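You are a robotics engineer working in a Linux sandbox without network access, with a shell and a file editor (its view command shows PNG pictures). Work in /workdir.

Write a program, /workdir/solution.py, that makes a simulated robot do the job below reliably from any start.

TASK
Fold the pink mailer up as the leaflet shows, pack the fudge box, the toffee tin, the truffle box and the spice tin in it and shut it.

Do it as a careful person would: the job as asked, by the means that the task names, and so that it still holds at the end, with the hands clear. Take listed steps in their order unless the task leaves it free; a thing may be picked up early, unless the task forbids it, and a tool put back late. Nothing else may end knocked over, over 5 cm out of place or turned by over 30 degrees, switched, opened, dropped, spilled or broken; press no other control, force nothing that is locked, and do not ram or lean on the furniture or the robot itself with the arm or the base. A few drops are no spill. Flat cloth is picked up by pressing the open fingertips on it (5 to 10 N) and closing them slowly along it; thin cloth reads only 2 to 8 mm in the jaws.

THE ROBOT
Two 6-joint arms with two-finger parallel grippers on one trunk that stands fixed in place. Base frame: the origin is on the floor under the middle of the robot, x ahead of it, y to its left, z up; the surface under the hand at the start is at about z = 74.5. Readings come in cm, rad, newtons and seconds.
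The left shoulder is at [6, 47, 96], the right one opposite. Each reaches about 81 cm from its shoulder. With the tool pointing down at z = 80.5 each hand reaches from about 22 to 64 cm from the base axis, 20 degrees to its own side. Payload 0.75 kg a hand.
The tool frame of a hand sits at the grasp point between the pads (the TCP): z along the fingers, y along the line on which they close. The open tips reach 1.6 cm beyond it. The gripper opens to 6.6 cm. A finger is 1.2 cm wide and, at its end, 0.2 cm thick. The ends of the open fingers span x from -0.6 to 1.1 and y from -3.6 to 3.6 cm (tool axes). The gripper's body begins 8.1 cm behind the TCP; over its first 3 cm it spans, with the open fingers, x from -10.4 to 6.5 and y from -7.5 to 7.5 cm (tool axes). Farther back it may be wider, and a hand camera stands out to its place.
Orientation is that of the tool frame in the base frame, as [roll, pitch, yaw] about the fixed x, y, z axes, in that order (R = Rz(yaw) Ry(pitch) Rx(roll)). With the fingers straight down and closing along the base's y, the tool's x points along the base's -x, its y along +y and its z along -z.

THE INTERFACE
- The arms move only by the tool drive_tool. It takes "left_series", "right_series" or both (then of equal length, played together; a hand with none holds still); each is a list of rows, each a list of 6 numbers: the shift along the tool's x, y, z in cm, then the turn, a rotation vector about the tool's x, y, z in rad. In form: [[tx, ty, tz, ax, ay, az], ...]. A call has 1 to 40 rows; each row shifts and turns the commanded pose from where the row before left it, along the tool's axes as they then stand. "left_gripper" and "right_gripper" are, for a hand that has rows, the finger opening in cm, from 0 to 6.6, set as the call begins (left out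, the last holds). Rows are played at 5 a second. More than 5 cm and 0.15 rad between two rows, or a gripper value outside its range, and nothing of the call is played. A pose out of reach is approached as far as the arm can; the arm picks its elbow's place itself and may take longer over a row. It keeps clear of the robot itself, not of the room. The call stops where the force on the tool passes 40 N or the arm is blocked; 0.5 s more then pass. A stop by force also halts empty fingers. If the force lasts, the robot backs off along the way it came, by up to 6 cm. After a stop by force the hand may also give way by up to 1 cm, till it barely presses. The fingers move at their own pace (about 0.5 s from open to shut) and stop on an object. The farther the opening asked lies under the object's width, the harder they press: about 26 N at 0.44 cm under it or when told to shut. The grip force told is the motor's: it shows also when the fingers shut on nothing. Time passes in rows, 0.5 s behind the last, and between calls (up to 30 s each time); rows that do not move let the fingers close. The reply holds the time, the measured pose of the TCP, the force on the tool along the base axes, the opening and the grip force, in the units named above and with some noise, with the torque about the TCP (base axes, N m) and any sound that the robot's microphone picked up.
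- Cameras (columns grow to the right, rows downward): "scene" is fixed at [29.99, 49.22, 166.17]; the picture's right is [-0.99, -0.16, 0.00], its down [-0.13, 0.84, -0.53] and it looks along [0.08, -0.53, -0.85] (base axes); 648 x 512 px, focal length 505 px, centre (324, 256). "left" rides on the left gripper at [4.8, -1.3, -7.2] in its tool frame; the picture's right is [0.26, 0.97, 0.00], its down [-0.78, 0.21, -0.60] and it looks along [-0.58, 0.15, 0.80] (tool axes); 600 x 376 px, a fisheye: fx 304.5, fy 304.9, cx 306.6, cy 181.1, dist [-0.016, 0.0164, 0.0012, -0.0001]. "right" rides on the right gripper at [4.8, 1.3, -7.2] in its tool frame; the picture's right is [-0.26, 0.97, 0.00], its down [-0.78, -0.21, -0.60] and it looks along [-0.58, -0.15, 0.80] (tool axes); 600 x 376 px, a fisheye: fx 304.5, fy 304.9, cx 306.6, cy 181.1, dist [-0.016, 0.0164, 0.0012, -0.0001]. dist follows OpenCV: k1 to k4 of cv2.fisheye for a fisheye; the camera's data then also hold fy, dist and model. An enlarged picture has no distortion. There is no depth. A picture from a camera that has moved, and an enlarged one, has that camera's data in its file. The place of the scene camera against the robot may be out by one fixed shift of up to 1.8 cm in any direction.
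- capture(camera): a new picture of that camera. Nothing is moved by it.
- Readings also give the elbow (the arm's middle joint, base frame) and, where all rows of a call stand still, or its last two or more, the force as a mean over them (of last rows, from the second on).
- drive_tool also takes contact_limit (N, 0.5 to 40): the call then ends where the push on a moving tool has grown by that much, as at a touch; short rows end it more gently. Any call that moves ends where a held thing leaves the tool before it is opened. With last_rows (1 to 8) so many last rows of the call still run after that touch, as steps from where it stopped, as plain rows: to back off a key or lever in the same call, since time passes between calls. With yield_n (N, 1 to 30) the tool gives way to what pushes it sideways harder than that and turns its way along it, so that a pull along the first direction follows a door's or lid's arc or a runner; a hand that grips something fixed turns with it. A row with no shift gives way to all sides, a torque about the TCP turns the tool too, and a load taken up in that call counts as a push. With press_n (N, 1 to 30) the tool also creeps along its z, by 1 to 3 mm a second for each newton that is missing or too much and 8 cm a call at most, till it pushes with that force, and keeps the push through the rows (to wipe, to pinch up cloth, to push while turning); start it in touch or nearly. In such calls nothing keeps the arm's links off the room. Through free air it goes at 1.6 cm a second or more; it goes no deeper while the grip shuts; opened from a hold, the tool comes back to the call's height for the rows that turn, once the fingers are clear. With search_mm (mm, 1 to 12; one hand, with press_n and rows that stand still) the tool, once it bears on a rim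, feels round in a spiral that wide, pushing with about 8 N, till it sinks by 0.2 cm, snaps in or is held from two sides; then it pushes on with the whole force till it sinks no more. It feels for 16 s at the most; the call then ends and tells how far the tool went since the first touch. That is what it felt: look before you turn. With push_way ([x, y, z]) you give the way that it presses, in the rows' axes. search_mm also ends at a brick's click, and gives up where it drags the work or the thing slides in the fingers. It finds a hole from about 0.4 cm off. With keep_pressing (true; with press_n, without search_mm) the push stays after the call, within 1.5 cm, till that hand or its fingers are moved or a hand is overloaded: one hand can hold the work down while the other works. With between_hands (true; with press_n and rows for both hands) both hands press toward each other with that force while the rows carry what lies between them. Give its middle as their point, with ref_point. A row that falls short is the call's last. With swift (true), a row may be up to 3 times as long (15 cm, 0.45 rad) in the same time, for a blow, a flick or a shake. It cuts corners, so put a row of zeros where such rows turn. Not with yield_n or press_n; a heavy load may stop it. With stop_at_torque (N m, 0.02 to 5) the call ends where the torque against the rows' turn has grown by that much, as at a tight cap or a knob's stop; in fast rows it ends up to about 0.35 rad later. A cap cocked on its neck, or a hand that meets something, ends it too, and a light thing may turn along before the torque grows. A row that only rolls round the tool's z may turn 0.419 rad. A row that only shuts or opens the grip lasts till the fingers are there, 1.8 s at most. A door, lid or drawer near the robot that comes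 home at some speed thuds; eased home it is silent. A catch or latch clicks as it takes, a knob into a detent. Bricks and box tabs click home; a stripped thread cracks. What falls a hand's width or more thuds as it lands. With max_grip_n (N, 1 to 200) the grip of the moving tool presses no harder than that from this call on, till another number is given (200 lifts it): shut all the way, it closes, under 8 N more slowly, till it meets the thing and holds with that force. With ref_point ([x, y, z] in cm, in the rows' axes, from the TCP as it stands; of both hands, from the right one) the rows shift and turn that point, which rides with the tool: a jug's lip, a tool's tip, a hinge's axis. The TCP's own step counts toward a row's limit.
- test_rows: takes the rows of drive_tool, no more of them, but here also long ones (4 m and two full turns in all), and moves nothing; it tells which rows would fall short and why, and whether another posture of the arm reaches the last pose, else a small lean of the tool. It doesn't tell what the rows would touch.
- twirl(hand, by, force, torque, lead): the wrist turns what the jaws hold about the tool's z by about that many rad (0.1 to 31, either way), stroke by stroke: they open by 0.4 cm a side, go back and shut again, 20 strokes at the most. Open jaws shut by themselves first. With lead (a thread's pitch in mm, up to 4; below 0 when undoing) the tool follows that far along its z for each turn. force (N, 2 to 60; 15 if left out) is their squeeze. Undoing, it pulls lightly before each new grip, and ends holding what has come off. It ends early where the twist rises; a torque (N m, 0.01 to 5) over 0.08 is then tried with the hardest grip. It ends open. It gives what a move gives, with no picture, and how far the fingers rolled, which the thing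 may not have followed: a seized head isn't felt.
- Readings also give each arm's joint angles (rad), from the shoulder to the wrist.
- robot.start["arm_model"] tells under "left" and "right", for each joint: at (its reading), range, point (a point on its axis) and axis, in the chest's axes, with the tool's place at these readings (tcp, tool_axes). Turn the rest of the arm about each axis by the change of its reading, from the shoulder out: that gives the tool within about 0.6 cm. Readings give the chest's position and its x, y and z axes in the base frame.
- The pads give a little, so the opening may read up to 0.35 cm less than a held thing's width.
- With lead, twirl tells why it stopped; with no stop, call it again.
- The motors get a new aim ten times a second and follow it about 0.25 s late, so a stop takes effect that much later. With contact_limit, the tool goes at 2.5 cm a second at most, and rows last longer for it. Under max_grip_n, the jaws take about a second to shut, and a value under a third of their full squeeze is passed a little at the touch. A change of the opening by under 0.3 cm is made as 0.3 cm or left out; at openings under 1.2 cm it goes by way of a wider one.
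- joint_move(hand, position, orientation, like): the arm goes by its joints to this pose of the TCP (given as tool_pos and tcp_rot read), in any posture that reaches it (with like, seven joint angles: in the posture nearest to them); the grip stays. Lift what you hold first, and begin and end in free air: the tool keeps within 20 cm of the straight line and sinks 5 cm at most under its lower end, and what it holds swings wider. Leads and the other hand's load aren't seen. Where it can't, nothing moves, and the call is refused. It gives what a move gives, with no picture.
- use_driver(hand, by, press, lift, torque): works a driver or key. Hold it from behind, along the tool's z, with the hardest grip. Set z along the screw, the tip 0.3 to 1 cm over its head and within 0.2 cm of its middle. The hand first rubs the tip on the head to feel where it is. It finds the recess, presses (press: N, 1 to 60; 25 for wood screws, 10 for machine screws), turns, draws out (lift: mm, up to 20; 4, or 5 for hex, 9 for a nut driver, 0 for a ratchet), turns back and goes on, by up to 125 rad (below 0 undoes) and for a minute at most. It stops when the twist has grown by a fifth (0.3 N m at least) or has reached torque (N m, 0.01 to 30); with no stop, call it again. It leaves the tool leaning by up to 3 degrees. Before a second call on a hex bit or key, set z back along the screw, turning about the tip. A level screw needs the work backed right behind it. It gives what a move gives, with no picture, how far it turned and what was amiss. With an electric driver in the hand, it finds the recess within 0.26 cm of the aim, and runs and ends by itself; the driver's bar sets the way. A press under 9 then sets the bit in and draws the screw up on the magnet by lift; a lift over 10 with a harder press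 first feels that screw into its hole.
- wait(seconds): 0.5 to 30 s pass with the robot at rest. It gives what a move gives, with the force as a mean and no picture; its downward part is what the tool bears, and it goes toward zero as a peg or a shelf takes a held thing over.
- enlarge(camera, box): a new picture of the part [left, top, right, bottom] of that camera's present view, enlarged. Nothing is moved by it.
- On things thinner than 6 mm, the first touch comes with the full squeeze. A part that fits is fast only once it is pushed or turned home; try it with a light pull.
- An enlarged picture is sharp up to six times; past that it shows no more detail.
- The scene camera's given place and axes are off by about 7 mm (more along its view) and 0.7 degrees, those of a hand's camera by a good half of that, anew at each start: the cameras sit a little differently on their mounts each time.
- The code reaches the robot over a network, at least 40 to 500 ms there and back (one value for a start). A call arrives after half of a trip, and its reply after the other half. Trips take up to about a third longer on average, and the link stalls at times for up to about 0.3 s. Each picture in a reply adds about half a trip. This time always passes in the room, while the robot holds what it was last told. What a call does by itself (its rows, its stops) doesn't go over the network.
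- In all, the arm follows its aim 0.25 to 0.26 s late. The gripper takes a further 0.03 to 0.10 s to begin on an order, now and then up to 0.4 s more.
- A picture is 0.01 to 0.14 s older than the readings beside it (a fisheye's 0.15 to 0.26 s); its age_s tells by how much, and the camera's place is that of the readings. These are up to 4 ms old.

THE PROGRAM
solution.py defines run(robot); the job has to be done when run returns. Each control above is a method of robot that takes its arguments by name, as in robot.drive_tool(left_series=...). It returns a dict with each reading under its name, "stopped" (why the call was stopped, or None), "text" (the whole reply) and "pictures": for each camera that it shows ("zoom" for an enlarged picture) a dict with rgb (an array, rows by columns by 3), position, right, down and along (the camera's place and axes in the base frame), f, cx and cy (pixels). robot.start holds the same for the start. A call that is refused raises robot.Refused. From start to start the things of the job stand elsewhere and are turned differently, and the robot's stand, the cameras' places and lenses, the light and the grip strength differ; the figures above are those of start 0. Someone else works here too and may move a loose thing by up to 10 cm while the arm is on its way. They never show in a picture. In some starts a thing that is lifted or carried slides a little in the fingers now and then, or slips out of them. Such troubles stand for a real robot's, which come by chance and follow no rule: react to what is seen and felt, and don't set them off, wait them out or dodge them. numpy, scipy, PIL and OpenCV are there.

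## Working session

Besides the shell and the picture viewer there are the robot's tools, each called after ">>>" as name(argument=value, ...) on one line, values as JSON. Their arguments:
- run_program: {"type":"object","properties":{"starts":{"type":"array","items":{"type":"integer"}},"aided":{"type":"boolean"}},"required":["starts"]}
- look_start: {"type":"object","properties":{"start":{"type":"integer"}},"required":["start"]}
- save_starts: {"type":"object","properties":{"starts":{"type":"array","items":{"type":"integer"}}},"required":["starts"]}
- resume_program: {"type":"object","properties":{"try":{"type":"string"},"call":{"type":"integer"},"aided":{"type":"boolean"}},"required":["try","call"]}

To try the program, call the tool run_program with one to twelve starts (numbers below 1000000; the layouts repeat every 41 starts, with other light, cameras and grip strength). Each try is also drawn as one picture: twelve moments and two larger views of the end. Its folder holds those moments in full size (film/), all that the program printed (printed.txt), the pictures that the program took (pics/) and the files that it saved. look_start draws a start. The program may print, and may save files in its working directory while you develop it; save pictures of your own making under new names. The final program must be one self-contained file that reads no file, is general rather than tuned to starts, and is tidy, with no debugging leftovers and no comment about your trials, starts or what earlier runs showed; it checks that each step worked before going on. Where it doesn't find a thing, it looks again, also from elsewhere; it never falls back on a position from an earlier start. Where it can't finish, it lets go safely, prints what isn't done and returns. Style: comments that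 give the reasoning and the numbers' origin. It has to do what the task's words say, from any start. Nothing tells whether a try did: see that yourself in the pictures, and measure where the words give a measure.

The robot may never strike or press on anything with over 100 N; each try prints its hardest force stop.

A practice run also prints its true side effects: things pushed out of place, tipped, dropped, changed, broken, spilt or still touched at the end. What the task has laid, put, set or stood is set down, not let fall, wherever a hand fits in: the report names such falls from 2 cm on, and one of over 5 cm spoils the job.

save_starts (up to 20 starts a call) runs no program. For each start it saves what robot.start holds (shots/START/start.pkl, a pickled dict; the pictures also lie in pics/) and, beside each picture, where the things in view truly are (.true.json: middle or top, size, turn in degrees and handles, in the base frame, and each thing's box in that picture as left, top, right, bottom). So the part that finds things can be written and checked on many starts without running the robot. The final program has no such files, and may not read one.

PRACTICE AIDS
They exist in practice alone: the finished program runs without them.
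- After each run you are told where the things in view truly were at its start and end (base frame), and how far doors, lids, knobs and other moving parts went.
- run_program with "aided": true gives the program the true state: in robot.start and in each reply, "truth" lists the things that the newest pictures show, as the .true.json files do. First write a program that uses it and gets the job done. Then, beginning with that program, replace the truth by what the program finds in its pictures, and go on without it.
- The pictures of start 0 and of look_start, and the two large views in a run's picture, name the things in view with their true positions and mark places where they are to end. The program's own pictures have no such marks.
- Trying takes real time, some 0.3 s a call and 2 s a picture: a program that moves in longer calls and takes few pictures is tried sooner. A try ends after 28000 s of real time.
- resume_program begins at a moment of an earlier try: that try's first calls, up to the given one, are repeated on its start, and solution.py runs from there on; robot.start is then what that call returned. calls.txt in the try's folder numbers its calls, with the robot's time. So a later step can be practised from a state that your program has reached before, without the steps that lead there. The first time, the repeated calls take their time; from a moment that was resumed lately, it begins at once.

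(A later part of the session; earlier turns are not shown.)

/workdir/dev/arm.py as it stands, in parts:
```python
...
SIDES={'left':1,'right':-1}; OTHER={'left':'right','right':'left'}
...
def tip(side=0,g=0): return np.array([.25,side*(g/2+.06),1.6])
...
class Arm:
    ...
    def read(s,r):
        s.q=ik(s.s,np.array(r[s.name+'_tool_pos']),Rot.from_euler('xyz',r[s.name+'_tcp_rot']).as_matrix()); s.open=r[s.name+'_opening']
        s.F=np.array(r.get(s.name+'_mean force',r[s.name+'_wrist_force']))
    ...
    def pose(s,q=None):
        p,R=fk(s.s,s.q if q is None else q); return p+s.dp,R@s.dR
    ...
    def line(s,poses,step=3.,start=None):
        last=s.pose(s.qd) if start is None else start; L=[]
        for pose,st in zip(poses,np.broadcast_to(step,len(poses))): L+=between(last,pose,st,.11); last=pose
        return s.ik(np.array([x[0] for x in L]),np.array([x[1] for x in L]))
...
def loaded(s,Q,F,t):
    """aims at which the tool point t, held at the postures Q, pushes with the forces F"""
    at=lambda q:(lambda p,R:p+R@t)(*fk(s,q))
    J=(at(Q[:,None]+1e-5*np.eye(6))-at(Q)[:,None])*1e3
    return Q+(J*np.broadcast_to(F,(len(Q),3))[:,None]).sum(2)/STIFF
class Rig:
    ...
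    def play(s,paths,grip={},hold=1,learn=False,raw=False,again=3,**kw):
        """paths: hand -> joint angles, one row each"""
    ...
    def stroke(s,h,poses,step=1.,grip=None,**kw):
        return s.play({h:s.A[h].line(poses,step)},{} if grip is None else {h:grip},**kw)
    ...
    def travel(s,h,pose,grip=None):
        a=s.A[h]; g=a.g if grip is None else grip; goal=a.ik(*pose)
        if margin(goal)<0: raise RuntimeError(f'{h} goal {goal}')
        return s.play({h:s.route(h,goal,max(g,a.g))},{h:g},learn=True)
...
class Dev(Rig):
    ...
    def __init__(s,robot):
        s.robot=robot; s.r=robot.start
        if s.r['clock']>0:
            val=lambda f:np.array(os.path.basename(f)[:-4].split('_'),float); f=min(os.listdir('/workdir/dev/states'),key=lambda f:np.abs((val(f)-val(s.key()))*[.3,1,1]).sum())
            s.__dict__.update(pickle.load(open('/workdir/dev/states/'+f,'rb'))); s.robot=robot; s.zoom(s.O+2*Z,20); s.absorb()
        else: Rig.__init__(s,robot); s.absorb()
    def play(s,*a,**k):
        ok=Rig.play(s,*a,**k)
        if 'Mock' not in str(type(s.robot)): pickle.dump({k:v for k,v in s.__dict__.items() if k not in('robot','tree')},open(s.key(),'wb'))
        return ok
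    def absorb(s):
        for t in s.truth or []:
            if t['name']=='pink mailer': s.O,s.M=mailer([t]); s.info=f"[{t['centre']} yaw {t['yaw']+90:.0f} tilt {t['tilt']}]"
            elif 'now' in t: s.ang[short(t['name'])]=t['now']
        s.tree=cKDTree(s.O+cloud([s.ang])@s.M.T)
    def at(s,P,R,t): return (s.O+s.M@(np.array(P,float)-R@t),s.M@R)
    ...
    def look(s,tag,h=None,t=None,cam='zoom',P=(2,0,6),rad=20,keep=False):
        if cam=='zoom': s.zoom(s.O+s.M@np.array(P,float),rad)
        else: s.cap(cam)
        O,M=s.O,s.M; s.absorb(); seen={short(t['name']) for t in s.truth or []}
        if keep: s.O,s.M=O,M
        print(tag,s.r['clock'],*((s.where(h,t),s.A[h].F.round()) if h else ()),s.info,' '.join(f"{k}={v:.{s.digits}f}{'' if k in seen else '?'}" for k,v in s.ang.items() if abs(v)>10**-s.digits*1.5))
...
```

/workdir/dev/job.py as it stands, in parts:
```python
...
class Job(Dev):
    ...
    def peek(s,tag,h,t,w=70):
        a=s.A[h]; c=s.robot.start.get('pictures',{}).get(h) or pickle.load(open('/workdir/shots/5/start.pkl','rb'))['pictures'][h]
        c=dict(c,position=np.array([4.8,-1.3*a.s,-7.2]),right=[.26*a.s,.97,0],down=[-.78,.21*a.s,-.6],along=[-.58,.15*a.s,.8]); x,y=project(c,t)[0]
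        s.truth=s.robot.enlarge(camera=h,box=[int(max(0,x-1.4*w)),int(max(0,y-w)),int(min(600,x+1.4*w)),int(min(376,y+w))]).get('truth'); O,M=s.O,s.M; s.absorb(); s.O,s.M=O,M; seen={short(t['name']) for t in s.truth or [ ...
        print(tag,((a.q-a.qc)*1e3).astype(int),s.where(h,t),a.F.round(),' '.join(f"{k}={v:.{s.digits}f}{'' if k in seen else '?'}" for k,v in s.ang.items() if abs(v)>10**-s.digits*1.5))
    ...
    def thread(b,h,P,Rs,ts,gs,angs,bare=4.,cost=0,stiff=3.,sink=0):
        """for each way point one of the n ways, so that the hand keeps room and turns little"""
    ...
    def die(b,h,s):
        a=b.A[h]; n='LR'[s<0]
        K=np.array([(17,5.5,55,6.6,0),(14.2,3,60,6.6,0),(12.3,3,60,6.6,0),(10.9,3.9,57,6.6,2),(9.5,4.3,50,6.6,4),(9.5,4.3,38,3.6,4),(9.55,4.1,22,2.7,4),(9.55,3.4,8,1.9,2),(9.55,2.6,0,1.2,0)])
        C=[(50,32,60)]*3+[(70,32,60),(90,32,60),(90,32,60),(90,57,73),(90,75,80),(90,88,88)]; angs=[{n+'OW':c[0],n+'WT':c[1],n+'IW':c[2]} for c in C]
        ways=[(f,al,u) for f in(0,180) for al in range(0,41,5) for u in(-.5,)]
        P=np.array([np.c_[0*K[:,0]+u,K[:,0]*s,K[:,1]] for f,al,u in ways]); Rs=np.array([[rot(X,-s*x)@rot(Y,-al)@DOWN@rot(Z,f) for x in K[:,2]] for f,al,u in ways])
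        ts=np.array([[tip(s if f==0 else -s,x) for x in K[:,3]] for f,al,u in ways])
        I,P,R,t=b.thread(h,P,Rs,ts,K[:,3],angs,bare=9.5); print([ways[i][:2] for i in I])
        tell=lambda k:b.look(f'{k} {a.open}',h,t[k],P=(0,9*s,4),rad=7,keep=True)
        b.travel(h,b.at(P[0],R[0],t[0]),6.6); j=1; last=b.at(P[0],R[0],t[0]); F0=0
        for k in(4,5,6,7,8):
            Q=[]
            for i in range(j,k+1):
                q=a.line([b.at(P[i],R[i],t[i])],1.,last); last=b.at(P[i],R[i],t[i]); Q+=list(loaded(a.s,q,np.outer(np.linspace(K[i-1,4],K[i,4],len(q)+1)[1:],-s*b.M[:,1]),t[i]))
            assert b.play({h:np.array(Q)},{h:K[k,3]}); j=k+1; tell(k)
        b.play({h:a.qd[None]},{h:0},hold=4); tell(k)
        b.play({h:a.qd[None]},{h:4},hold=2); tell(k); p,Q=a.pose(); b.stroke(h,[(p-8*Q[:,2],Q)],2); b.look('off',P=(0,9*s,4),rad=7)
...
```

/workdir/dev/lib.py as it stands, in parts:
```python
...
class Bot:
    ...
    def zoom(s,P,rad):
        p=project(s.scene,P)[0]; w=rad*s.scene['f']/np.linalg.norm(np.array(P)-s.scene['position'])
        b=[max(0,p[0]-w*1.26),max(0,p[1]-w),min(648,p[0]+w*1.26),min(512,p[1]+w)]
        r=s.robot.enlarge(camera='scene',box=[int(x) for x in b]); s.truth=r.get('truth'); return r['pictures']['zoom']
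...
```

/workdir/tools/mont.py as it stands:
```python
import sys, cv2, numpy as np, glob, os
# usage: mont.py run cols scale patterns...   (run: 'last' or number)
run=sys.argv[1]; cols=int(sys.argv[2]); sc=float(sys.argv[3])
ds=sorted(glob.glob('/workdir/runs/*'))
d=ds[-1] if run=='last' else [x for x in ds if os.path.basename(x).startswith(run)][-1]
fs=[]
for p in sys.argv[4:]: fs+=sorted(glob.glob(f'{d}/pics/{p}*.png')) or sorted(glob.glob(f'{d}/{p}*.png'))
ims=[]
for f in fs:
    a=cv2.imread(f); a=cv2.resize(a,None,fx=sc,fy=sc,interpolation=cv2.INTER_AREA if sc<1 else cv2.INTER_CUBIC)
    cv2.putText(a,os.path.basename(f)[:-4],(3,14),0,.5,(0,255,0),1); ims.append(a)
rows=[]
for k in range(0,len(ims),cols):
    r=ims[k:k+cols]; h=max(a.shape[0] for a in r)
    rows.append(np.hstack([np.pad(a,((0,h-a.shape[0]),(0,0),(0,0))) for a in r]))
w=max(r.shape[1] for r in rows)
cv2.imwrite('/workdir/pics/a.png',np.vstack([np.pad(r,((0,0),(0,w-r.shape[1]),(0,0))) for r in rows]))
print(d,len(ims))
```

View /workdir/runs/081_start5/film.png

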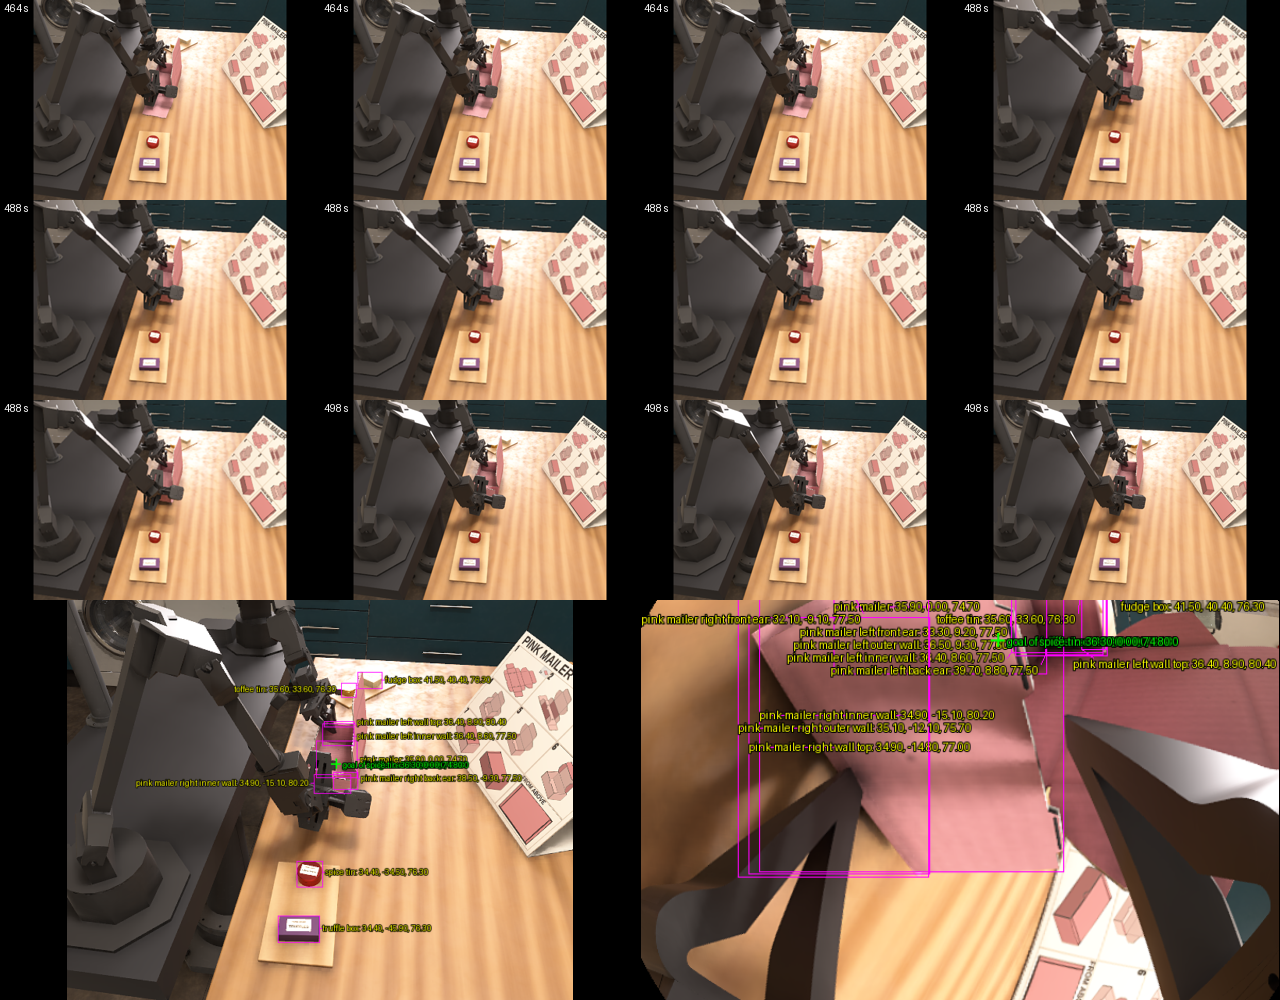

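```bash
cd /workdir; python3 - <<'E'
s=open('dev/job.py').read()
s=s.replace("K=np.array([(17,5.5,55,6.6,0),(14.2,3,60,6.6,0),(12.3,3,60,6.6,0),","K=np.array([(20,4,55,6.6,0),(16,3.5,58,6.6,0),(12.8,3.4,58,6.6,0),")
s=s.replace("C=[(50,32,60)]*3+[(70,32,60),(90,32,60),(90,32,60),(90,57,73),(90,75,80),(90,88,88)]","C=[(53,20,5),(65,20,5),(85,25,10),(90,30,15),(90,35,25),(90,50,40),(90,65,65),(90,80,80),(90,88,88)]")
open('dev/job.py','w').write(s)
E
cat > solution.py <<'E'
import sys; sys.path.insert(0,'/workdir/dev')
from job import *
def run(robot):
    b=Job(robot); h='right'; a=b.A[h]
    b.die(h,-1)
E

```

```text
(no output)
```

>>> resume_program(try="081_start5", call=295, aided=true)

```text
start 5: the program crashed; ended at 498 s after 3 calls; force stops 1, the hardest at 40 N; side effects: gift right roll is still touched; gift right inner is still touched; gift left side is still touched; gift left inner is still touched; picture: runs/082_start5/film.png
truly, at the start (base frame, cm): pink mailer middle [33.4, -2.4, 74.6], turned -93.0 degrees; fudge box middle [41.5, 40.4, 76.3], turned 143.0 degrees; pink mailer inside top [33.8, -2.4, 74.8], turned -93.0 degrees; toffee tin middle [35.6, 33.6, 76.3], turned 132.0 degrees; truffle box middle [34.4, -45.9, 76.3], turned 6.0 degrees; spice tin middle [34.0, -36.9, 76.3], turned -5.0 degrees; pink mailer left outer wall middle [34.2, 9.8, 74.6], turned to -0.0 degrees (shut 90.0, open 0.0); pink mailer left wall top middle [34.4, 13.1, 74.6], turned to 0.0 degrees (shut 90.0, open 0.0); pink mailer left inner wall middle [34.6, 16.2, 74.6], turned to 0.0 degrees (shut 90.0, open 0.0); pink mailer left front ear middle [25.7, 9.6, 74.6], turned to -0.0 degrees (shut 90.0, open 0.0); pink mailer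 left back ear middle [42.5, 8.6, 74.6], turned to 0.0 degrees (shut 90.0, open 0.0); pink mailer right inner wall middle [32.3, -21.0, 74.6], turned to 0.0 degrees (shut 90.0, open 0.0); pink mailer right wall top middle [32.5, -17.8, 74.6], turned to 0.0 degrees (shut 90.0, open 0.0); pink mailer front wall middle [24.9, -1.9, 74.6], turned to 0.0 degrees (shut 90.0, open 0.0); pink mailer back wall middle [42.0, -2.9, 74.6], turned to -0.0 degrees (shut 90.0, open 0.0); pink mailer right outer wall middle [32.7, -14.6, 74.6], turned to -0.0 degrees (shut 90.0, open 0.0)
truly, at the end (base frame, cm): pink mailer middle [35.6, -0.2, 74.6], turned -94.0 degrees; fudge box middle [41.5, 40.4, 76.3], turned 143.0 degrees; pink mailer inside top [36.0, -0.2, 74.8], turned -94.0 degrees; toffee tin middle [35.6, 33.6, 76.3], turned 132.0 degrees; truffle box middle [34.4, -45.9, 76.3], turned 6.0 degrees; spice tin middle [34.4, -34.5, 76.3], turned -6.0 degrees; pink mailer right inner wall middle [34.7, -14.3, 80.9], turned to 5.3 degrees (shut 90.0, open 0.0); pink mailer left front ear middle [33.0, 9.0, 77.5], turned to 89.8 degrees (shut 90.0, open 0.0); pink mailer left wall top middle [36.2, 8.7, 80.4], turned to 93.9 degrees (shut 90.0, open 0.0); pink mailer left outer wall middle [36.3, 9.1, 77.6], turned to 90.3 degrees (shut 90.0, open 0.0); pink mailer left inner wall middle [36.2, 8.4, 77.5], turned to 86.6 degrees (shut 90.0, open 0.0); pink mailer right wall top middle [34.7, -14.6, 77.7], turned to 62.8 degrees (shut 90.0, open 0.0); pink mailer right outer wall middle [34.9, -12.1, 76.0], turned to 28.0 degrees (shut 90.0, open 0.0); pink mailer left back ear middle [39.5, 8.6, 77.5], turned to 89.8 degrees (shut 90.0, open 0.0); pink mailer right back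 ear middle [38.3, -9.5, 77.5], turned to 88.0 degrees (shut 90.0, open 0.0); pink mailer right front ear middle [31.8, -9.3, 77.5], turned to 82.5 degrees (shut 90.0, open 0.0)
truly, parts that move: pink mailer left outer wall turns from 90 (shut) to 0 (open) degrees: -0 at the start, -0 to 90.4 on the way, 90.3 at the end; pink mailer left wall top turns from 90 (shut) to 0 (open) degrees: 0 at the start, 0 to 94 on the way, 93.9 at the end; pink mailer left inner wall turns from 90 (shut) to 0 (open) degrees: 0 at the start, 0 to 86.6 on the way, 86.6 at the end; pink mailer left front ear turns from 90 (shut) to 0 (open) degrees: -0 at the start, -0 to 90 on the way, 89.8 at the end; pink mailer left back ear turns from 90 (shut) to 0 (open) degrees: 0 at the start, 0 to 90 on the way, 89.8 at the end; pink mailer right inner wall turns from 90 (shut) to 0 (open) degrees: 0 at the start, 0 to 16.1 on the way, 5.3 at the end; pink mailer right wall top turns from 90 (shut) to 0 (open) degrees: 0 at the start, -0.2 to 67.9 on the way, 62.8 at the end; pink mailer front wall turns from 90 (shut) to 0 (open) degrees: 0 at the start, 0 to 89.7 on the way, 89.3 at the end
  thread [0.21 4.98 3.53 2.29]
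[(0, 0), (0, 0), (0, 0), (0, 0), (0, 0), (0, 0), (0, 0), (0, 5), (0, 5)]
   NOTE 497.6 ['stopped in row 10 (right hand): the force on the tool passed its limit at 40 N (the readings are from after the stop); the commanded pose is now the measured one']
Traceback (most recent call last):
  File "solution.py", line 5, in run
    b.die(h,-1)
    ~~~~~^^^^^^
  File "/workdir/dev/job.py", line 256, in die
    assert b.play({h:np.array(Q)},{h:K[k,3]}); j=k+1; tell(k)
           ~~~~~~^^^^^^^^^^^^^^^^^^^^^^^^^^^^
AssertionError
```

View /workdir/runs/082_start5/film.png

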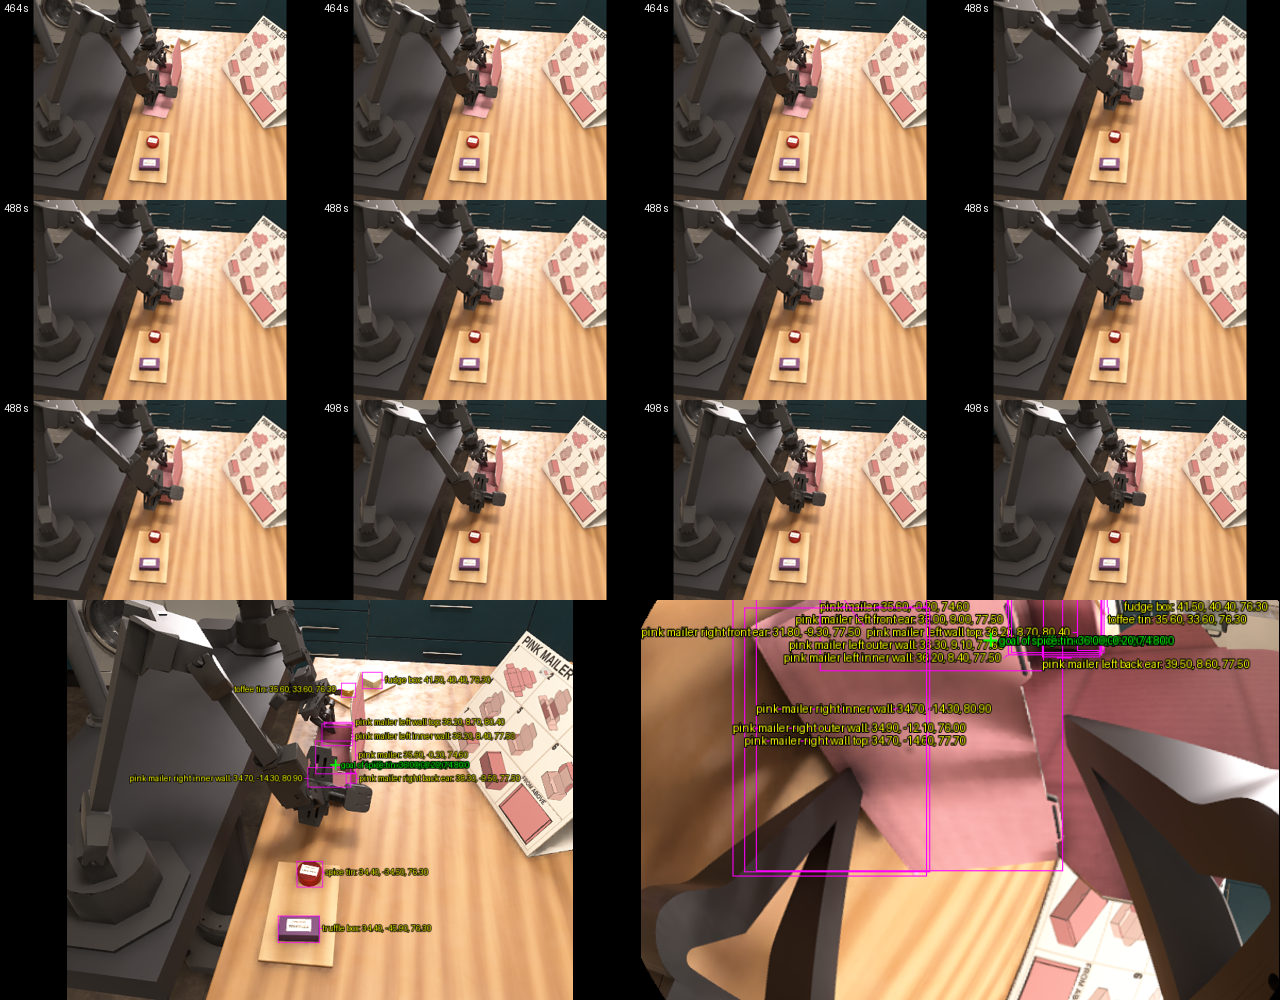

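```bash
cd /workdir; python3 tools/mont.py 081 3 .7 358 361 363
```

```text
/workdir/runs/081_start5 3
```

View /workdir/pics/a.png

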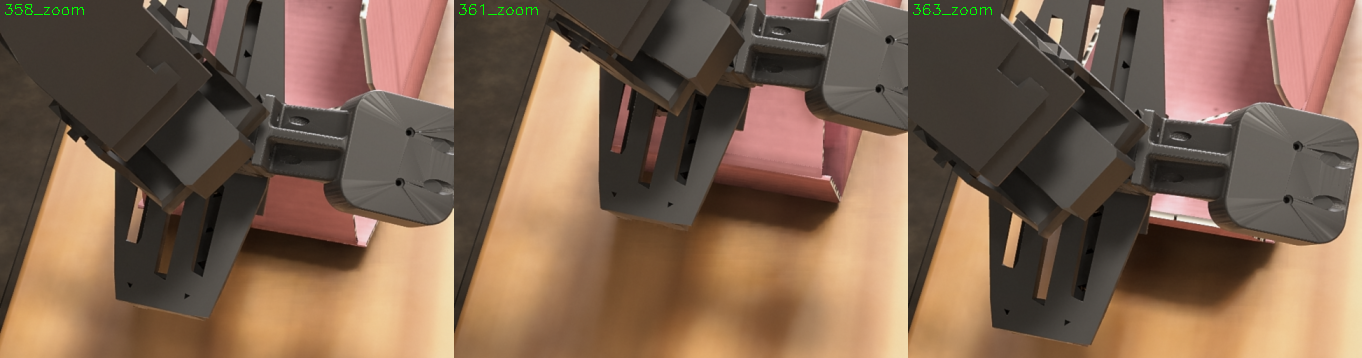

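```bash
cd /workdir; cat >> dev/job.py <<'E'
    def roll2(b,h,s,low=True):
        a=b.A[h]; n='LR'[s<0]; g=3.7
        # inner tip v, w, tilt, opening, load, OW, WT, IW
        K=np.array([(23.5,3,30,0,0,5,8,2),(23,.55,30,0,0,5,8,2),(20.3,.55,30,0,0,5,8,2),(19,1.7,32,0,0,10,12,4),(17.5,4,38,0,0,18,25,10),(15,7,42,0,0,25,40,15),(12.5,8.4,45,0,1,45,40,15),(10,8.6,45,0,2,70,35,12),
          (10,8.6,45,g,2,70,35,12),(8,8.3,45,g,3,90,35,12),(6.8,7.3,44,g,4,90,50,15),(6.2,5.9,30,g,4,90,75,20),(5.8,4.5,14,g,3,90,90,30),(5.7,3.3,3,g,2,90,90,45),(7,2.7,0,2.4,1,90,90,65),(8.2,2.2,0,1.2,0,90,88,88)])
        angs=[{n+'OW':c[5],n+'WT':c[6],n+'IW':c[7]} for c in K]
        ways=[(f,al,u) for f in(0,180) for al in range(-10,41,5) for u in(-.5,)]
        P=np.array([np.c_[0*K[:,0]+u,K[:,0]*s,K[:,1]] for f,al,u in ways]); Rs=np.array([[rot(X,-s*x)@rot(Y,-al)@DOWN@rot(Z,f) for x in K[:,2]] for f,al,u in ways])
        ts=np.array([[tip(-s if f==0 else s,x) for x in K[:,3]] for f,al,u in ways])
        I,P,R,t=b.thread(h,P,Rs,ts,K[:,3],angs,bare=9.5); print([ways[i][:2] for i in I])
        tell=lambda k:b.peek(f'{k}',h,t[k],w=200)
        b.travel(h,b.at(P[0],R[0],t[0]),0); j=1; last=b.at(P[0],R[0],t[0])
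        for k in(5,7,9,10,11,12,13,14,15):
            Q=[]
            for i in range(j,k+1):
                q=a.line([b.at(P[i],R[i],t[i])],1.,last); last=b.at(P[i],R[i],t[i]); Q+=list(loaded(a.s,q,np.outer(np.linspace(K[i-1,4],K[i,4],len(q)+1)[1:],-s*b.M[:,1]),t[i]))
            assert b.play({h:np.array(Q)},{h:K[k,3]}); j=k+1; tell(k)
        b.play({h:a.qd[None]},{h:0},hold=4); tell(k); print(a.open)
        b.play({h:loaded(a.s,a.q[None],-15*Z,tip())},hold=2); tell(k)
        b.play({h:a.q[None]},{h:4},hold=2); tell(k); p,Q=a.pose(); b.stroke(h,[(p-8*Q[:,2],Q)],2); b.look('off',P=(0,9*s,4),rad=7)
E
cat > solution.py <<'E'
import sys; sys.path.insert(0,'/workdir/dev')
from job import *
def run(robot):
    b=Job(robot); h='right'; a=b.A[h]
    b.roll2(h,-1)
E

```

```text
(no output)
```

>>> resume_program(try="081_start5", call=289, aided=true)

```text
start 5: the program ran to its end; ended at 512 s after 28 calls; force stops 0; side effects: gift left side is still touched; gift left inner is still touched; picture: runs/083_start5/film.png
truly, at the start (base frame, cm): pink mailer middle [33.4, -2.4, 74.6], turned -93.0 degrees; fudge box middle [41.5, 40.4, 76.3], turned 143.0 degrees; pink mailer inside top [33.8, -2.4, 74.8], turned -93.0 degrees; toffee tin middle [35.6, 33.6, 76.3], turned 132.0 degrees; truffle box middle [34.4, -45.9, 76.3], turned 6.0 degrees; spice tin middle [34.0, -36.9, 76.3], turned -5.0 degrees; pink mailer left outer wall middle [34.2, 9.8, 74.6], turned to -0.0 degrees (shut 90.0, open 0.0); pink mailer left wall top middle [34.4, 13.1, 74.6], turned to 0.0 degrees (shut 90.0, open 0.0); pink mailer left inner wall middle [34.6, 16.2, 74.6], turned to 0.0 degrees (shut 90.0, open 0.0); pink mailer left front ear middle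 [25.7, 9.6, 74.6], turned to -0.0 degrees (shut 90.0, open 0.0); pink mailer left back ear middle [42.5, 8.6, 74.6], turned to 0.0 degrees (shut 90.0, open 0.0); pink mailer right inner wall middle [32.3, -21.0, 74.6], turned to 0.0 degrees (shut 90.0, open 0.0); pink mailer right wall top middle [32.5, -17.8, 74.6], turned to 0.0 degrees (shut 90.0, open 0.0); pink mailer front wall middle [24.9, -1.9, 74.6], turned to 0.0 degrees (shut 90.0, open 0.0); pink mailer back wall middle [42.0, -2.9, 74.6], turned to -0.0 degrees (shut 90.0, open 0.0); pink mailer right outer wall middle [32.7, -14.6, 74.6], turned to -0.0 degrees (shut 90.0, open 0.0)
truly, at the end (base frame, cm): pink mailer middle [34.6, -1.5, 74.7], turned -97.0 degrees; fudge box middle [41.5, 40.4, 76.3], turned 143.0 degrees; pink mailer inside top [35.0, -1.6, 74.8], turned -97.0 degrees; toffee tin middle [35.6, 33.6, 76.3], turned 132.0 degrees; truffle box middle [34.4, -45.9, 76.3], turned 6.0 degrees; spice tin middle [34.0, -36.9, 76.3], turned -5.0 degrees; pink mailer left wall top middle [35.6, 7.4, 80.4], turned to 94.1 degrees (shut 90.0, open 0.0); pink mailer left outer wall middle [35.7, 7.8, 77.6], turned to 89.6 degrees (shut 90.0, open 0.0); pink mailer left inner wall middle [35.6, 7.1, 77.6], turned to 86.4 degrees (shut 90.0, open 0.0); pink mailer left back ear middle [38.9, 7.0, 77.5], turned to 89.5 degrees (shut 90.0, open 0.0); pink mailer front wall middle [28.9, -0.9, 77.5], turned to 89.7 degrees (shut 90.0, open 0.0); pink mailer left lid wing middle [40.2, 8.1, 85.9], turned to 18.9 degrees (shut 90.0, open 0.0); pink mailer back wall middle [40.3, -2.2, 77.6], turned to 88.1 degrees (shut 90.0, open 0.0); pink mailer lid middle [39.7, -2.1, 85.9], turned to 9.0 degrees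 (shut 90.0, open 0.0); pink mailer right front ear middle [30.3, -10.4, 77.4], turned to 82.4 degrees (shut 90.0, open 0.0); pink mailer tuck flap middle [38.7, -2.0, 93.9], turned to -0.5 degrees (shut 90.0, open 0.0)
truly, parts that move: pink mailer left outer wall turns from 90 (shut) to 0 (open) degrees: -0 at the start, -0 to 89.7 on the way, 89.6 at the end; pink mailer left wall top turns from 90 (shut) to 0 (open) degrees: 0 at the start, 0 to 94.1 on the way, 94.1 at the end; pink mailer left inner wall turns from 90 (shut) to 0 (open) degrees: 0 at the start, 0 to 86.5 on the way, 86.4 at the end; pink mailer left front ear turns from 90 (shut) to 0 (open) degrees: -0 at the start, -0 to 89.5 on the way, 89.5 at the end; pink mailer left back ear turns from 90 (shut) to 0 (open) degrees: 0 at the start, 0 to 89.5 on the way, 89.5 at the end; pink mailer right inner wall turns from 90 (shut) to 0 (open) degrees: 0 at the start, 0 to 2.4 on the way, 2.4 at the end; pink mailer right wall top turns from 90 (shut) to 0 (open) degrees: 0 at the start, -0.2 to 8.6 on the way, 8.6 at the end; pink mailer front wall turns from 90 (shut) to 0 (open) degrees: 0 at the start, 0 to 89.7 on the way, 89.7 at the end
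=89.5 LFE=89.5 LWG=18.9 RWT=8.6? RIW=2.4? RBE=88.1? RFE=82.4? RWG=-1.5
7 [ -65 -293  192  341   48 -211] [  0.41 -11.96  18.  ] [-8. -7.  1.] FW=89.7 BW=88.1 LID=9.1? TF=-0.4 LOW=89.6 LWT=94.0 LIW=86.4 LBE=89.5 LFE=89.5 LWG=18.9 RWT=8.6? RIW=2.4? RBE=88.1? RFE=82.4? RWG=-1.5
9 [ -57 -288  191  343   58 -219] [ 0.57 -9.92 18.26] [-7. -7.  3.] FW=89.7 BW=88.1 LID=9.1? TF=-0.4 LOW=89.6 LWT=94.0 LIW=86.4 LBE=89.5 LFE=89.5 LWG=18.9 RWT=8.6? RIW=2.4? RBE=88.1? RFE=82.4? RWG=-1.5
10 [ -56 -293  194  320   25 -199] [ 0.66 -8.3  17.77] [-10.  -4.   2.] FW=89.7 BW=88.1 LID=9.1? TF=-0.4 LOW=89.6 LWT=94.0 LIW=86.4 LBE=89.5 LFE=89.5 LWG=18.9 RWT=8.6? RIW=2.4? RBE=88.1? RFE=82.4? RWG=-1.5
11 [ -65 -278  188  343  -53 -219] [ 1.31 -7.64 16.36] [-1. -3. -6.] FW=89.7 BW=88.1? LID=9.1 TF=-0.4 LOW=89.6 LWT=94.0 LIW=86.4 LBE=89.5 LFE=89.5 LWG=18.9 RWT=8.6? RIW=2.4? RBE=88.1? RFE=82.4? RWG=-1.5
12 [ -69 -318  181  159 -112  -31] [ 1.55 -6.7  15.39] [ -9. -10.  -1.] FW=89.7 BW=88.1? LID=8.6 TF=-0.4 LOW=89.6 LWT=94.0 LIW=86.4 LBE=89.5 LFE=89.5 LWG=18.9 RWT=8.6? RIW=2.4? RBE=88.1? RFE=82.4? RWG=-1.5
13 [ -67 -327  189  101 -121   21] [ 1.57 -6.39 14.17] [ -9. -10.  -1.] FW=89.7 BW=88.1? LID=5.6 TF=-0.5 LOW=89.6 LWT=94.0 LIW=86.4 LBE=89.5 LFE=89.5 LWG=18.9 RWT=8.6? RIW=2.4? RBE=88.1? RFE=82.4? RWG=-1.4
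14 [ -67 -326  188   97 -121   31] [ 1.5  -7.59 13.17] [-10. -11.  -1.] FW=89.7 BW=88.1? LID=6.0 TF=-0.5 LOW=89.6 LWT=94.0 LIW=86.4 LBE=89.5 LFE=89.5 LWG=18.9 RWT=8.6? RIW=2.4? RBE=88.1? RFE=82.4? RWG=-1.4
15 [ -63 -294  167   94 -106   37] [ 1.61 -8.39 12.63] [ 9. 10.  0.] FW=89.7 BW=88.1? LID=9.0 TF=-0.5 LOW=89.6 LWT=94.0 LIW=86.4 LBE=89.5 LFE=89.5 LWG=18.9 RWT=8.6? RIW=2.4? RBE=88.1? RFE=82.4? RWG=-1.4
15 [ -63 -296  170   98 -108   34] [ 1.57 -8.4  12.63] [ 7.  9. -0.] FW=89.7 BW=88.1? LID=9.0 TF=-0.5 LOW=89.6 LWT=94.0 LIW=86.4 LBE=89.5 LFE=89.5 LWG=18.9 RWT=8.6? RIW=2.4? RBE=88.1? RFE=82.4? RWG=-1.4
0.0
15 [ -67 -307  171  101  -90   27] [  1.8  -11.81  20.13] [9. 9. 1.] FW=89.7 BW=88.1 LID=9.0? TF=-0.5 LOW=89.6 LWT=94.0 LIW=86.4 LBE=89.5 LFE=89.5 LWG=18.9 RWT=8.6? RIW=2.4? RBE=88.1? RFE=82.4? RWG=-1.4
15 [ -94 -332  169  120  -59   12] [  1.47 -16.62  29.35] [8. 7. 4.] FW=89.7 BW=88.1 LID=9.0 TF=-0.5? LOW=89.6 LWT=94.0 LIW=86.4 LBE=89.5 LFE=89.5 LWG=18.9 RWT=8.6? RIW=2.4? RBE=88.1? RFE=82.4 RWG=-1.4?
off 512.0 [[34.6, -1.5, 74.7] yaw -7 tilt 0] FW=89.7 BW=88.1 LID=9.0 TF=-0.5 LOW=89.6 LWT=94.1 LIW=86.4 LBE=89.5 LFE=89.5? LWG=18.9 RWT=8.6? RIW=2.4? RBE=88.1? RFE=82.4 RWG=-1.4?
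```

```bash
cd /workdir; python3 - <<'E'
s=open('dev/arm.py').read()
old=s[s.index("            val=lambda f:np.array(os.path"):s.index("        else: Rig.__init__")]
new='''            D='/workdir/dev/states/'; C=[pickle.load(open(D+f,'rb')) for f in os.listdir(D) if -.05<s.r['clock']-float(f.split('_')[0])<4]
            dist=lambda c:sum(np.abs(np.array(c['r'][h+'_tool_pos'])-s.r[h+'_tool_pos']).sum() for h in SIDES)+.05*(s.r['clock']-c['r']['clock'])
            c=min(C,key=dist); print('state',c['r']['clock'],round(dist(c),2)); s.__dict__.update(c); s.robot=robot; s.zoom(s.O+2*Z,20); s.absorb()
'''
open('dev/arm.py','w').write(s.replace(old,new))
E
ls dev/states | wc -l; ls dev/states | grep '^48[01]'
```

```text
1350
480.0_33.31_-18.22.pkl
480.4_33.31_-20.8.pkl
481.3_33.31_-20.36.pkl
481.6_33.3_-19.67.pkl
481.9_33.31_-20.59.pkl
```

>>> resume_program(try="081_start5", call=289, aided=true)

```text
start 5: the program ran to its end; ended at 510 s after 28 calls; force stops 0; side effects: gift left side is still touched; gift left inner is still touched; picture: runs/084_start5/film.png
truly, at the start (base frame, cm): pink mailer middle [33.4, -2.4, 74.6], turned -93.0 degrees; fudge box middle [41.5, 40.4, 76.3], turned 143.0 degrees; pink mailer inside top [33.8, -2.4, 74.8], turned -93.0 degrees; toffee tin middle [35.6, 33.6, 76.3], turned 132.0 degrees; truffle box middle [34.4, -45.9, 76.3], turned 6.0 degrees; spice tin middle [34.0, -36.9, 76.3], turned -5.0 degrees; pink mailer left outer wall middle [34.2, 9.8, 74.6], turned to -0.0 degrees (shut 90.0, open 0.0); pink mailer left wall top middle [34.4, 13.1, 74.6], turned to 0.0 degrees (shut 90.0, open 0.0); pink mailer left inner wall middle [34.6, 16.2, 74.6], turned to 0.0 degrees (shut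 90.0, open 0.0); pink mailer left front ear middle [25.7, 9.6, 74.6], turned to -0.0 degrees (shut 90.0, open 0.0); pink mailer left back ear middle [42.5, 8.6, 74.6], turned to 0.0 degrees (shut 90.0, open 0.0); pink mailer right inner wall middle [32.3, -21.0, 74.6], turned to 0.0 degrees (shut 90.0, open 0.0); pink mailer right wall top middle [32.5, -17.8, 74.6], turned to 0.0 degrees (shut 90.0, open 0.0); pink mailer front wall middle [24.9, -1.9, 74.6], turned to 0.0 degrees (shut 90.0, open 0.0); pink mailer back wall middle [42.0, -2.9, 74.6], turned to -0.0 degrees (shut 90.0, open 0.0); pink mailer right outer wall middle [32.7, -14.6, 74.6], turned to -0.0 degrees (shut 90.0, open 0.0)
truly, at the end (base frame, cm): pink mailer middle [35.3, -0.8, 74.6], turned -94.0 degrees; fudge box middle [41.5, 40.4, 76.3], turned 143.0 degrees; pink mailer inside top [35.7, -0.8, 74.8], turned -94.0 degrees; truffle box middle [34.4, -45.9, 76.3], turned 6.0 degrees; spice tin middle [34.0, -36.9, 76.3], turned -5.0 degrees; pink mailer left front ear middle [32.8, 8.4, 77.4], turned to 89.8 degrees (shut 90.0, open 0.0); pink mailer left wall top middle [36.0, 8.1, 80.4], turned to 93.9 degrees (shut 90.0, open 0.0); pink mailer left outer wall middle [36.0, 8.5, 77.6], turned to 90.3 degrees (shut 90.0, open 0.0); pink mailer left inner wall middle [36.0, 7.8, 77.5], turned to 86.5 degrees (shut 90.0, open 0.0); pink mailer right lid wing middle [39.7, -11.5, 86.0], turned to -0.6 degrees (shut 90.0, open 0.0); pink mailer right inner wall middle [34.5, -11.2, 81.6], turned to 32.2 degrees (shut 90.0, open 0.0); pink mailer left back ear middle [39.2, 7.9, 77.5], turned to 89.8 degrees (shut 90.0, open 0.0); pink mailer right wall top middle [34.3, -13.6, 79.5],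 turned to 57.9 degrees (shut 90.0, open 0.0); pink mailer front wall middle [29.6, -0.4, 77.5], turned to 89.3 degrees (shut 90.0, open 0.0); pink mailer left lid wing middle [40.5, 9.0, 85.9], turned to 18.9 degrees (shut 90.0, open 0.0); pink mailer lid middle [40.4, -1.2, 85.9], turned to 9.1 degrees (shut 90.0, open 0.0)
truly, parts that move: pink mailer left outer wall turns from 90 (shut) to 0 (open) degrees: -0 at the start, -0 to 90.4 on the way, 90.3 at the end; pink mailer left wall top turns from 90 (shut) to 0 (open) degrees: 0 at the start, 0 to 94 on the way, 93.9 at the end; pink mailer left inner wall turns from 90 (shut) to 0 (open) degrees: 0 at the start, 0 to 86.6 on the way, 86.5 at the end; pink mailer left front ear turns from 90 (shut) to 0 (open) degrees: -0 at the start, -0 to 90 on the way, 89.8 at the end; pink mailer left back ear turns from 90 (shut) to 0 (open) degrees: 0 at the start, 0 to 90 on the way, 89.8 at the end; pink mailer right inner wall turns from 90 (shut) to 0 (open) degrees: 0 at the start, 0 to 59.8 on the way, 32.2 at the end; pink mailer right wall top turns from 90 (shut) to 0 (open) degrees: 0 at the start, 0 to 99.3 on the way, 57.9 at the end; pink mailer front wall turns from 90 (shut) to 0 (open) degrees: 0 at the start, 0 to 89.7 on the way, 89.3 at the end
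  6 11 15 -6] [ -0.22 -10.2    8.5 ] [-8. -9.  4.] FW=89.7? BW=88.0? LID=10.2? TF=-0.4? LOW=90.4 LWT=93.9 LIW=86.6 LBE=90.0 LFE=90.0 LWG=18.9? ROW=62.3 RWT=36.2 RIW=11.7 RBE=88.0 RFE=82.4? RWG=-1.5
9 [ -6 -10   8  11  16 -16] [-0.32 -8.01  8.42] [-8. -8.  6.] FW=89.7? BW=88.0? LID=10.2? TF=-0.4? LOW=90.4 LWT=93.9 LIW=86.6 LBE=90.0 LFE=90.0 LWG=18.9? ROW=79.2 RWT=34.6 RIW=10.6 RBE=88.4 RFE=82.4? RWG=-1.5
10 [ -3 -13   7  18   6 -13] [-0.41 -6.6   7.65] [-10.  -7.   6.] FW=89.7? BW=88.0? LID=10.2? TF=-0.4? LOW=90.4 LWT=93.9 LIW=86.6 LBE=90.0? LFE=90.0 LWG=18.9? ROW=90.4 RWT=39.0 RIW=11.2 RBE=90.0 RFE=90.0 RWG=-1.5
11 [ -7  13   9  25  11 -27] [-0.23 -6.04  6.28] [-2. -5. -2.] FW=89.7? BW=88.0? LID=10.2? TF=-0.4? LOW=90.4 LWT=93.9 LIW=86.6 LBE=90.0 LFE=90.0 LWG=18.9? ROW=90.4 RWT=71.5 RIW=13.9 RBE=90.0 RFE=90.0 RWG=-1.5?
12 [ -3 -14   2   7  -5  -2] [-0.01 -5.43  4.94] [ -8. -11.   5.] FW=89.7? BW=88.0? LID=10.2? TF=-0.4? LOW=90.4 LWT=93.9 LIW=86.6 LBE=90.0 LFE=90.0 LWG=18.9? ROW=90.4 RWT=98.9 RIW=13.3 RBE=90.0 RFE=90.0 RWG=-1.5?
13 [-14 -32   0   9  -2  16] [ 0.61 -5.35  4.55] [-10. -18.  13.] FW=89.7? BW=88.0? LID=10.2? TF=-0.4? LOW=90.4 LWT=93.9 LIW=86.5 LBE=90.0 LFE=90.0 LWG=18.9? ROW=90.3 RWT=99.3 RIW=19.8 RBE=89.8 RFE=89.8 RWG=-1.5?
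14 [-12 -43  -1  11  -4  21] [ 0.7  -6.43  4.42] [-10. -16.  15.] FW=89.7? BW=88.0? LID=10.2? TF=-0.4? LOW=90.4 LWT=93.9 LIW=86.5 LBE=89.9 LFE=89.9 LWG=18.9? ROW=90.2 RWT=99.3 RIW=39.4 RBE=89.7 RFE=89.7 RWG=-1.5?
15 [ -3 -18 -21   4   6  -8] [ 0.64 -7.25  4.32] [ 9. 11. 14.] FW=89.7? BW=88.0? LID=10.2? TF=-0.4? LOW=90.4 LWT=93.9 LIW=86.5 LBE=89.9 LFE=89.9 LWG=18.9? ROW=90.2 RWT=99.1 RIW=59.1 RBE=89.8 RFE=89.8 RWG=-1.5?
15 [ -3 -20 -17   3   1  -9] [ 0.64 -7.26  4.32] [10.  9. 14.] FW=89.7? BW=88.0? LID=10.2? TF=-0.4? LOW=90.4 LWT=93.9 LIW=86.5 LBE=90.0 LFE=90.0 LWG=18.9? ROW=90.1 RWT=99.1 RIW=59.3 RBE=89.6 RFE=89.6 RWG=-1.5?
1.45
15 [  2 -18 -19  18   6 -10] [ 0.63 -7.28  4.32] [ 7. 11. 14.] FW=89.7? BW=88.0? LID=10.2? TF=-0.4? LOW=90.4 LWT=93.9 LIW=86.5 LBE=90.0 LFE=90.0 LWG=18.9? ROW=89.9 RWT=99.0 RIW=59.8 RBE=89.5 RFE=89.5 RWG=-1.5?
15 [ 3 21  1  1 10  2] [ 0.77 -7.22  4.27] [-2. -3. -3.] FW=89.7? BW=88.0? LID=10.2? TF=-0.4? LOW=90.4 LWT=93.9 LIW=86.5 LBE=90.0 LFE=90.0 LWG=18.9? ROW=86.7 RWT=86.3 RIW=44.1 RBE=89.2 RFE=89.2 RWG=-1.5?
off 509.6 [[35.3, -0.8, 74.6] yaw -4 tilt 0] FW=89.3 BW=88.0? LID=10.2? TF=-0.4? LOW=90.3 LWT=93.9 LIW=86.5 LBE=89.8 LFE=89.8 LWG=18.9 ROW=86.7? RWT=57.9 RIW=32.2 RBE=89.2? RFE=89.2? RWG=-0.6
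```

```bash
cd /workdir; head -5 runs/084_start5/printed.txt | cut -c1-300; ls runs/084_start5/pics/*.png | tail -6; ls runs/084_start5/film; tail -22 runs/084_start5/calls.txt | tr '\n' ';'
```

```text
state 481.3 0.12
  thread [-0.12  4.83  4.05  3.05]
[(0, 0), (0, -5), (0, -5), (0, -5), (0, -5), (0, -5), (0, -5), (0, -5), (0, -5), (0, -5), (0, -10), (0, -5), (0, -5), (0, -5), (0, -5), (0, -5)]
5 [  0  20  14  20  -3 -13] [ -0.52 -15.27   6.75] [-0. -2. -7.] FW=89.7 BW=88.0? LID=10.2? TF=-0.4? LOW=90.4 LWT=93.9 LIW=86.6 LBE=90.0 LFE=90.0 LWG=18.9? ROW=19.8 RWT=42.1 RIW=16.0 RBE=88.1? RFE=82.4? RWG=-1.5
7 [-9 -7  6 11 15 -6] [ -0.22 -10.2    8.5 ] [-8. -9.  4.] FW=89.7? BW=88.0? LID=10.2? TF=-0.4? LOW=90.4 LWT=93.9 LIW=86.6 LBE=90.0 LFE=90.0 LWG=18.9? ROW=62.3 RWT=36.2 RIW=11.7 RBE=88.0 RFE=82.4? RWG=-1.5
runs/084_start5/pics/375_zoom.png
runs/084_start5/pics/377_zoom.png
runs/084_start5/pics/379_zoom.png
runs/084_start5/pics/381_zoom.png
runs/084_start5/pics/384_zoom.png
runs/084_start5/pics/386_zoom.png
00_482s.png
01_482s.png
02_482s.png
03_508s.png
04_508s.png
05_508s.png
06_508s.png
07_508s.png
08_508s.png
09_510s.png
10_510s.png
11_510s.png
296 492.6 s drive_tool;297 492.8 s enlarge;298 494.2 s drive_tool;299 494.4 s enlarge;300 496.0 s drive_tool;301 496.2 s enlarge;302 497.9 s drive_tool;303 498.1 s enlarge;304 499.5 s drive_tool;305 499.8 s enlarge;306 501.0 s drive_tool;307 501.3 s enlarge;308 502.4 s drive_tool;309 502.6 s enlarge;310 504.4 s drive_tool;311 504.6 s enlarge;312 506.0 s drive_tool;313 506.2 s enlarge;314 507.6 s drive_tool;315 507.8 s enlarge;316 509.6 s drive_tool;317 509.8 s enlarge;
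```

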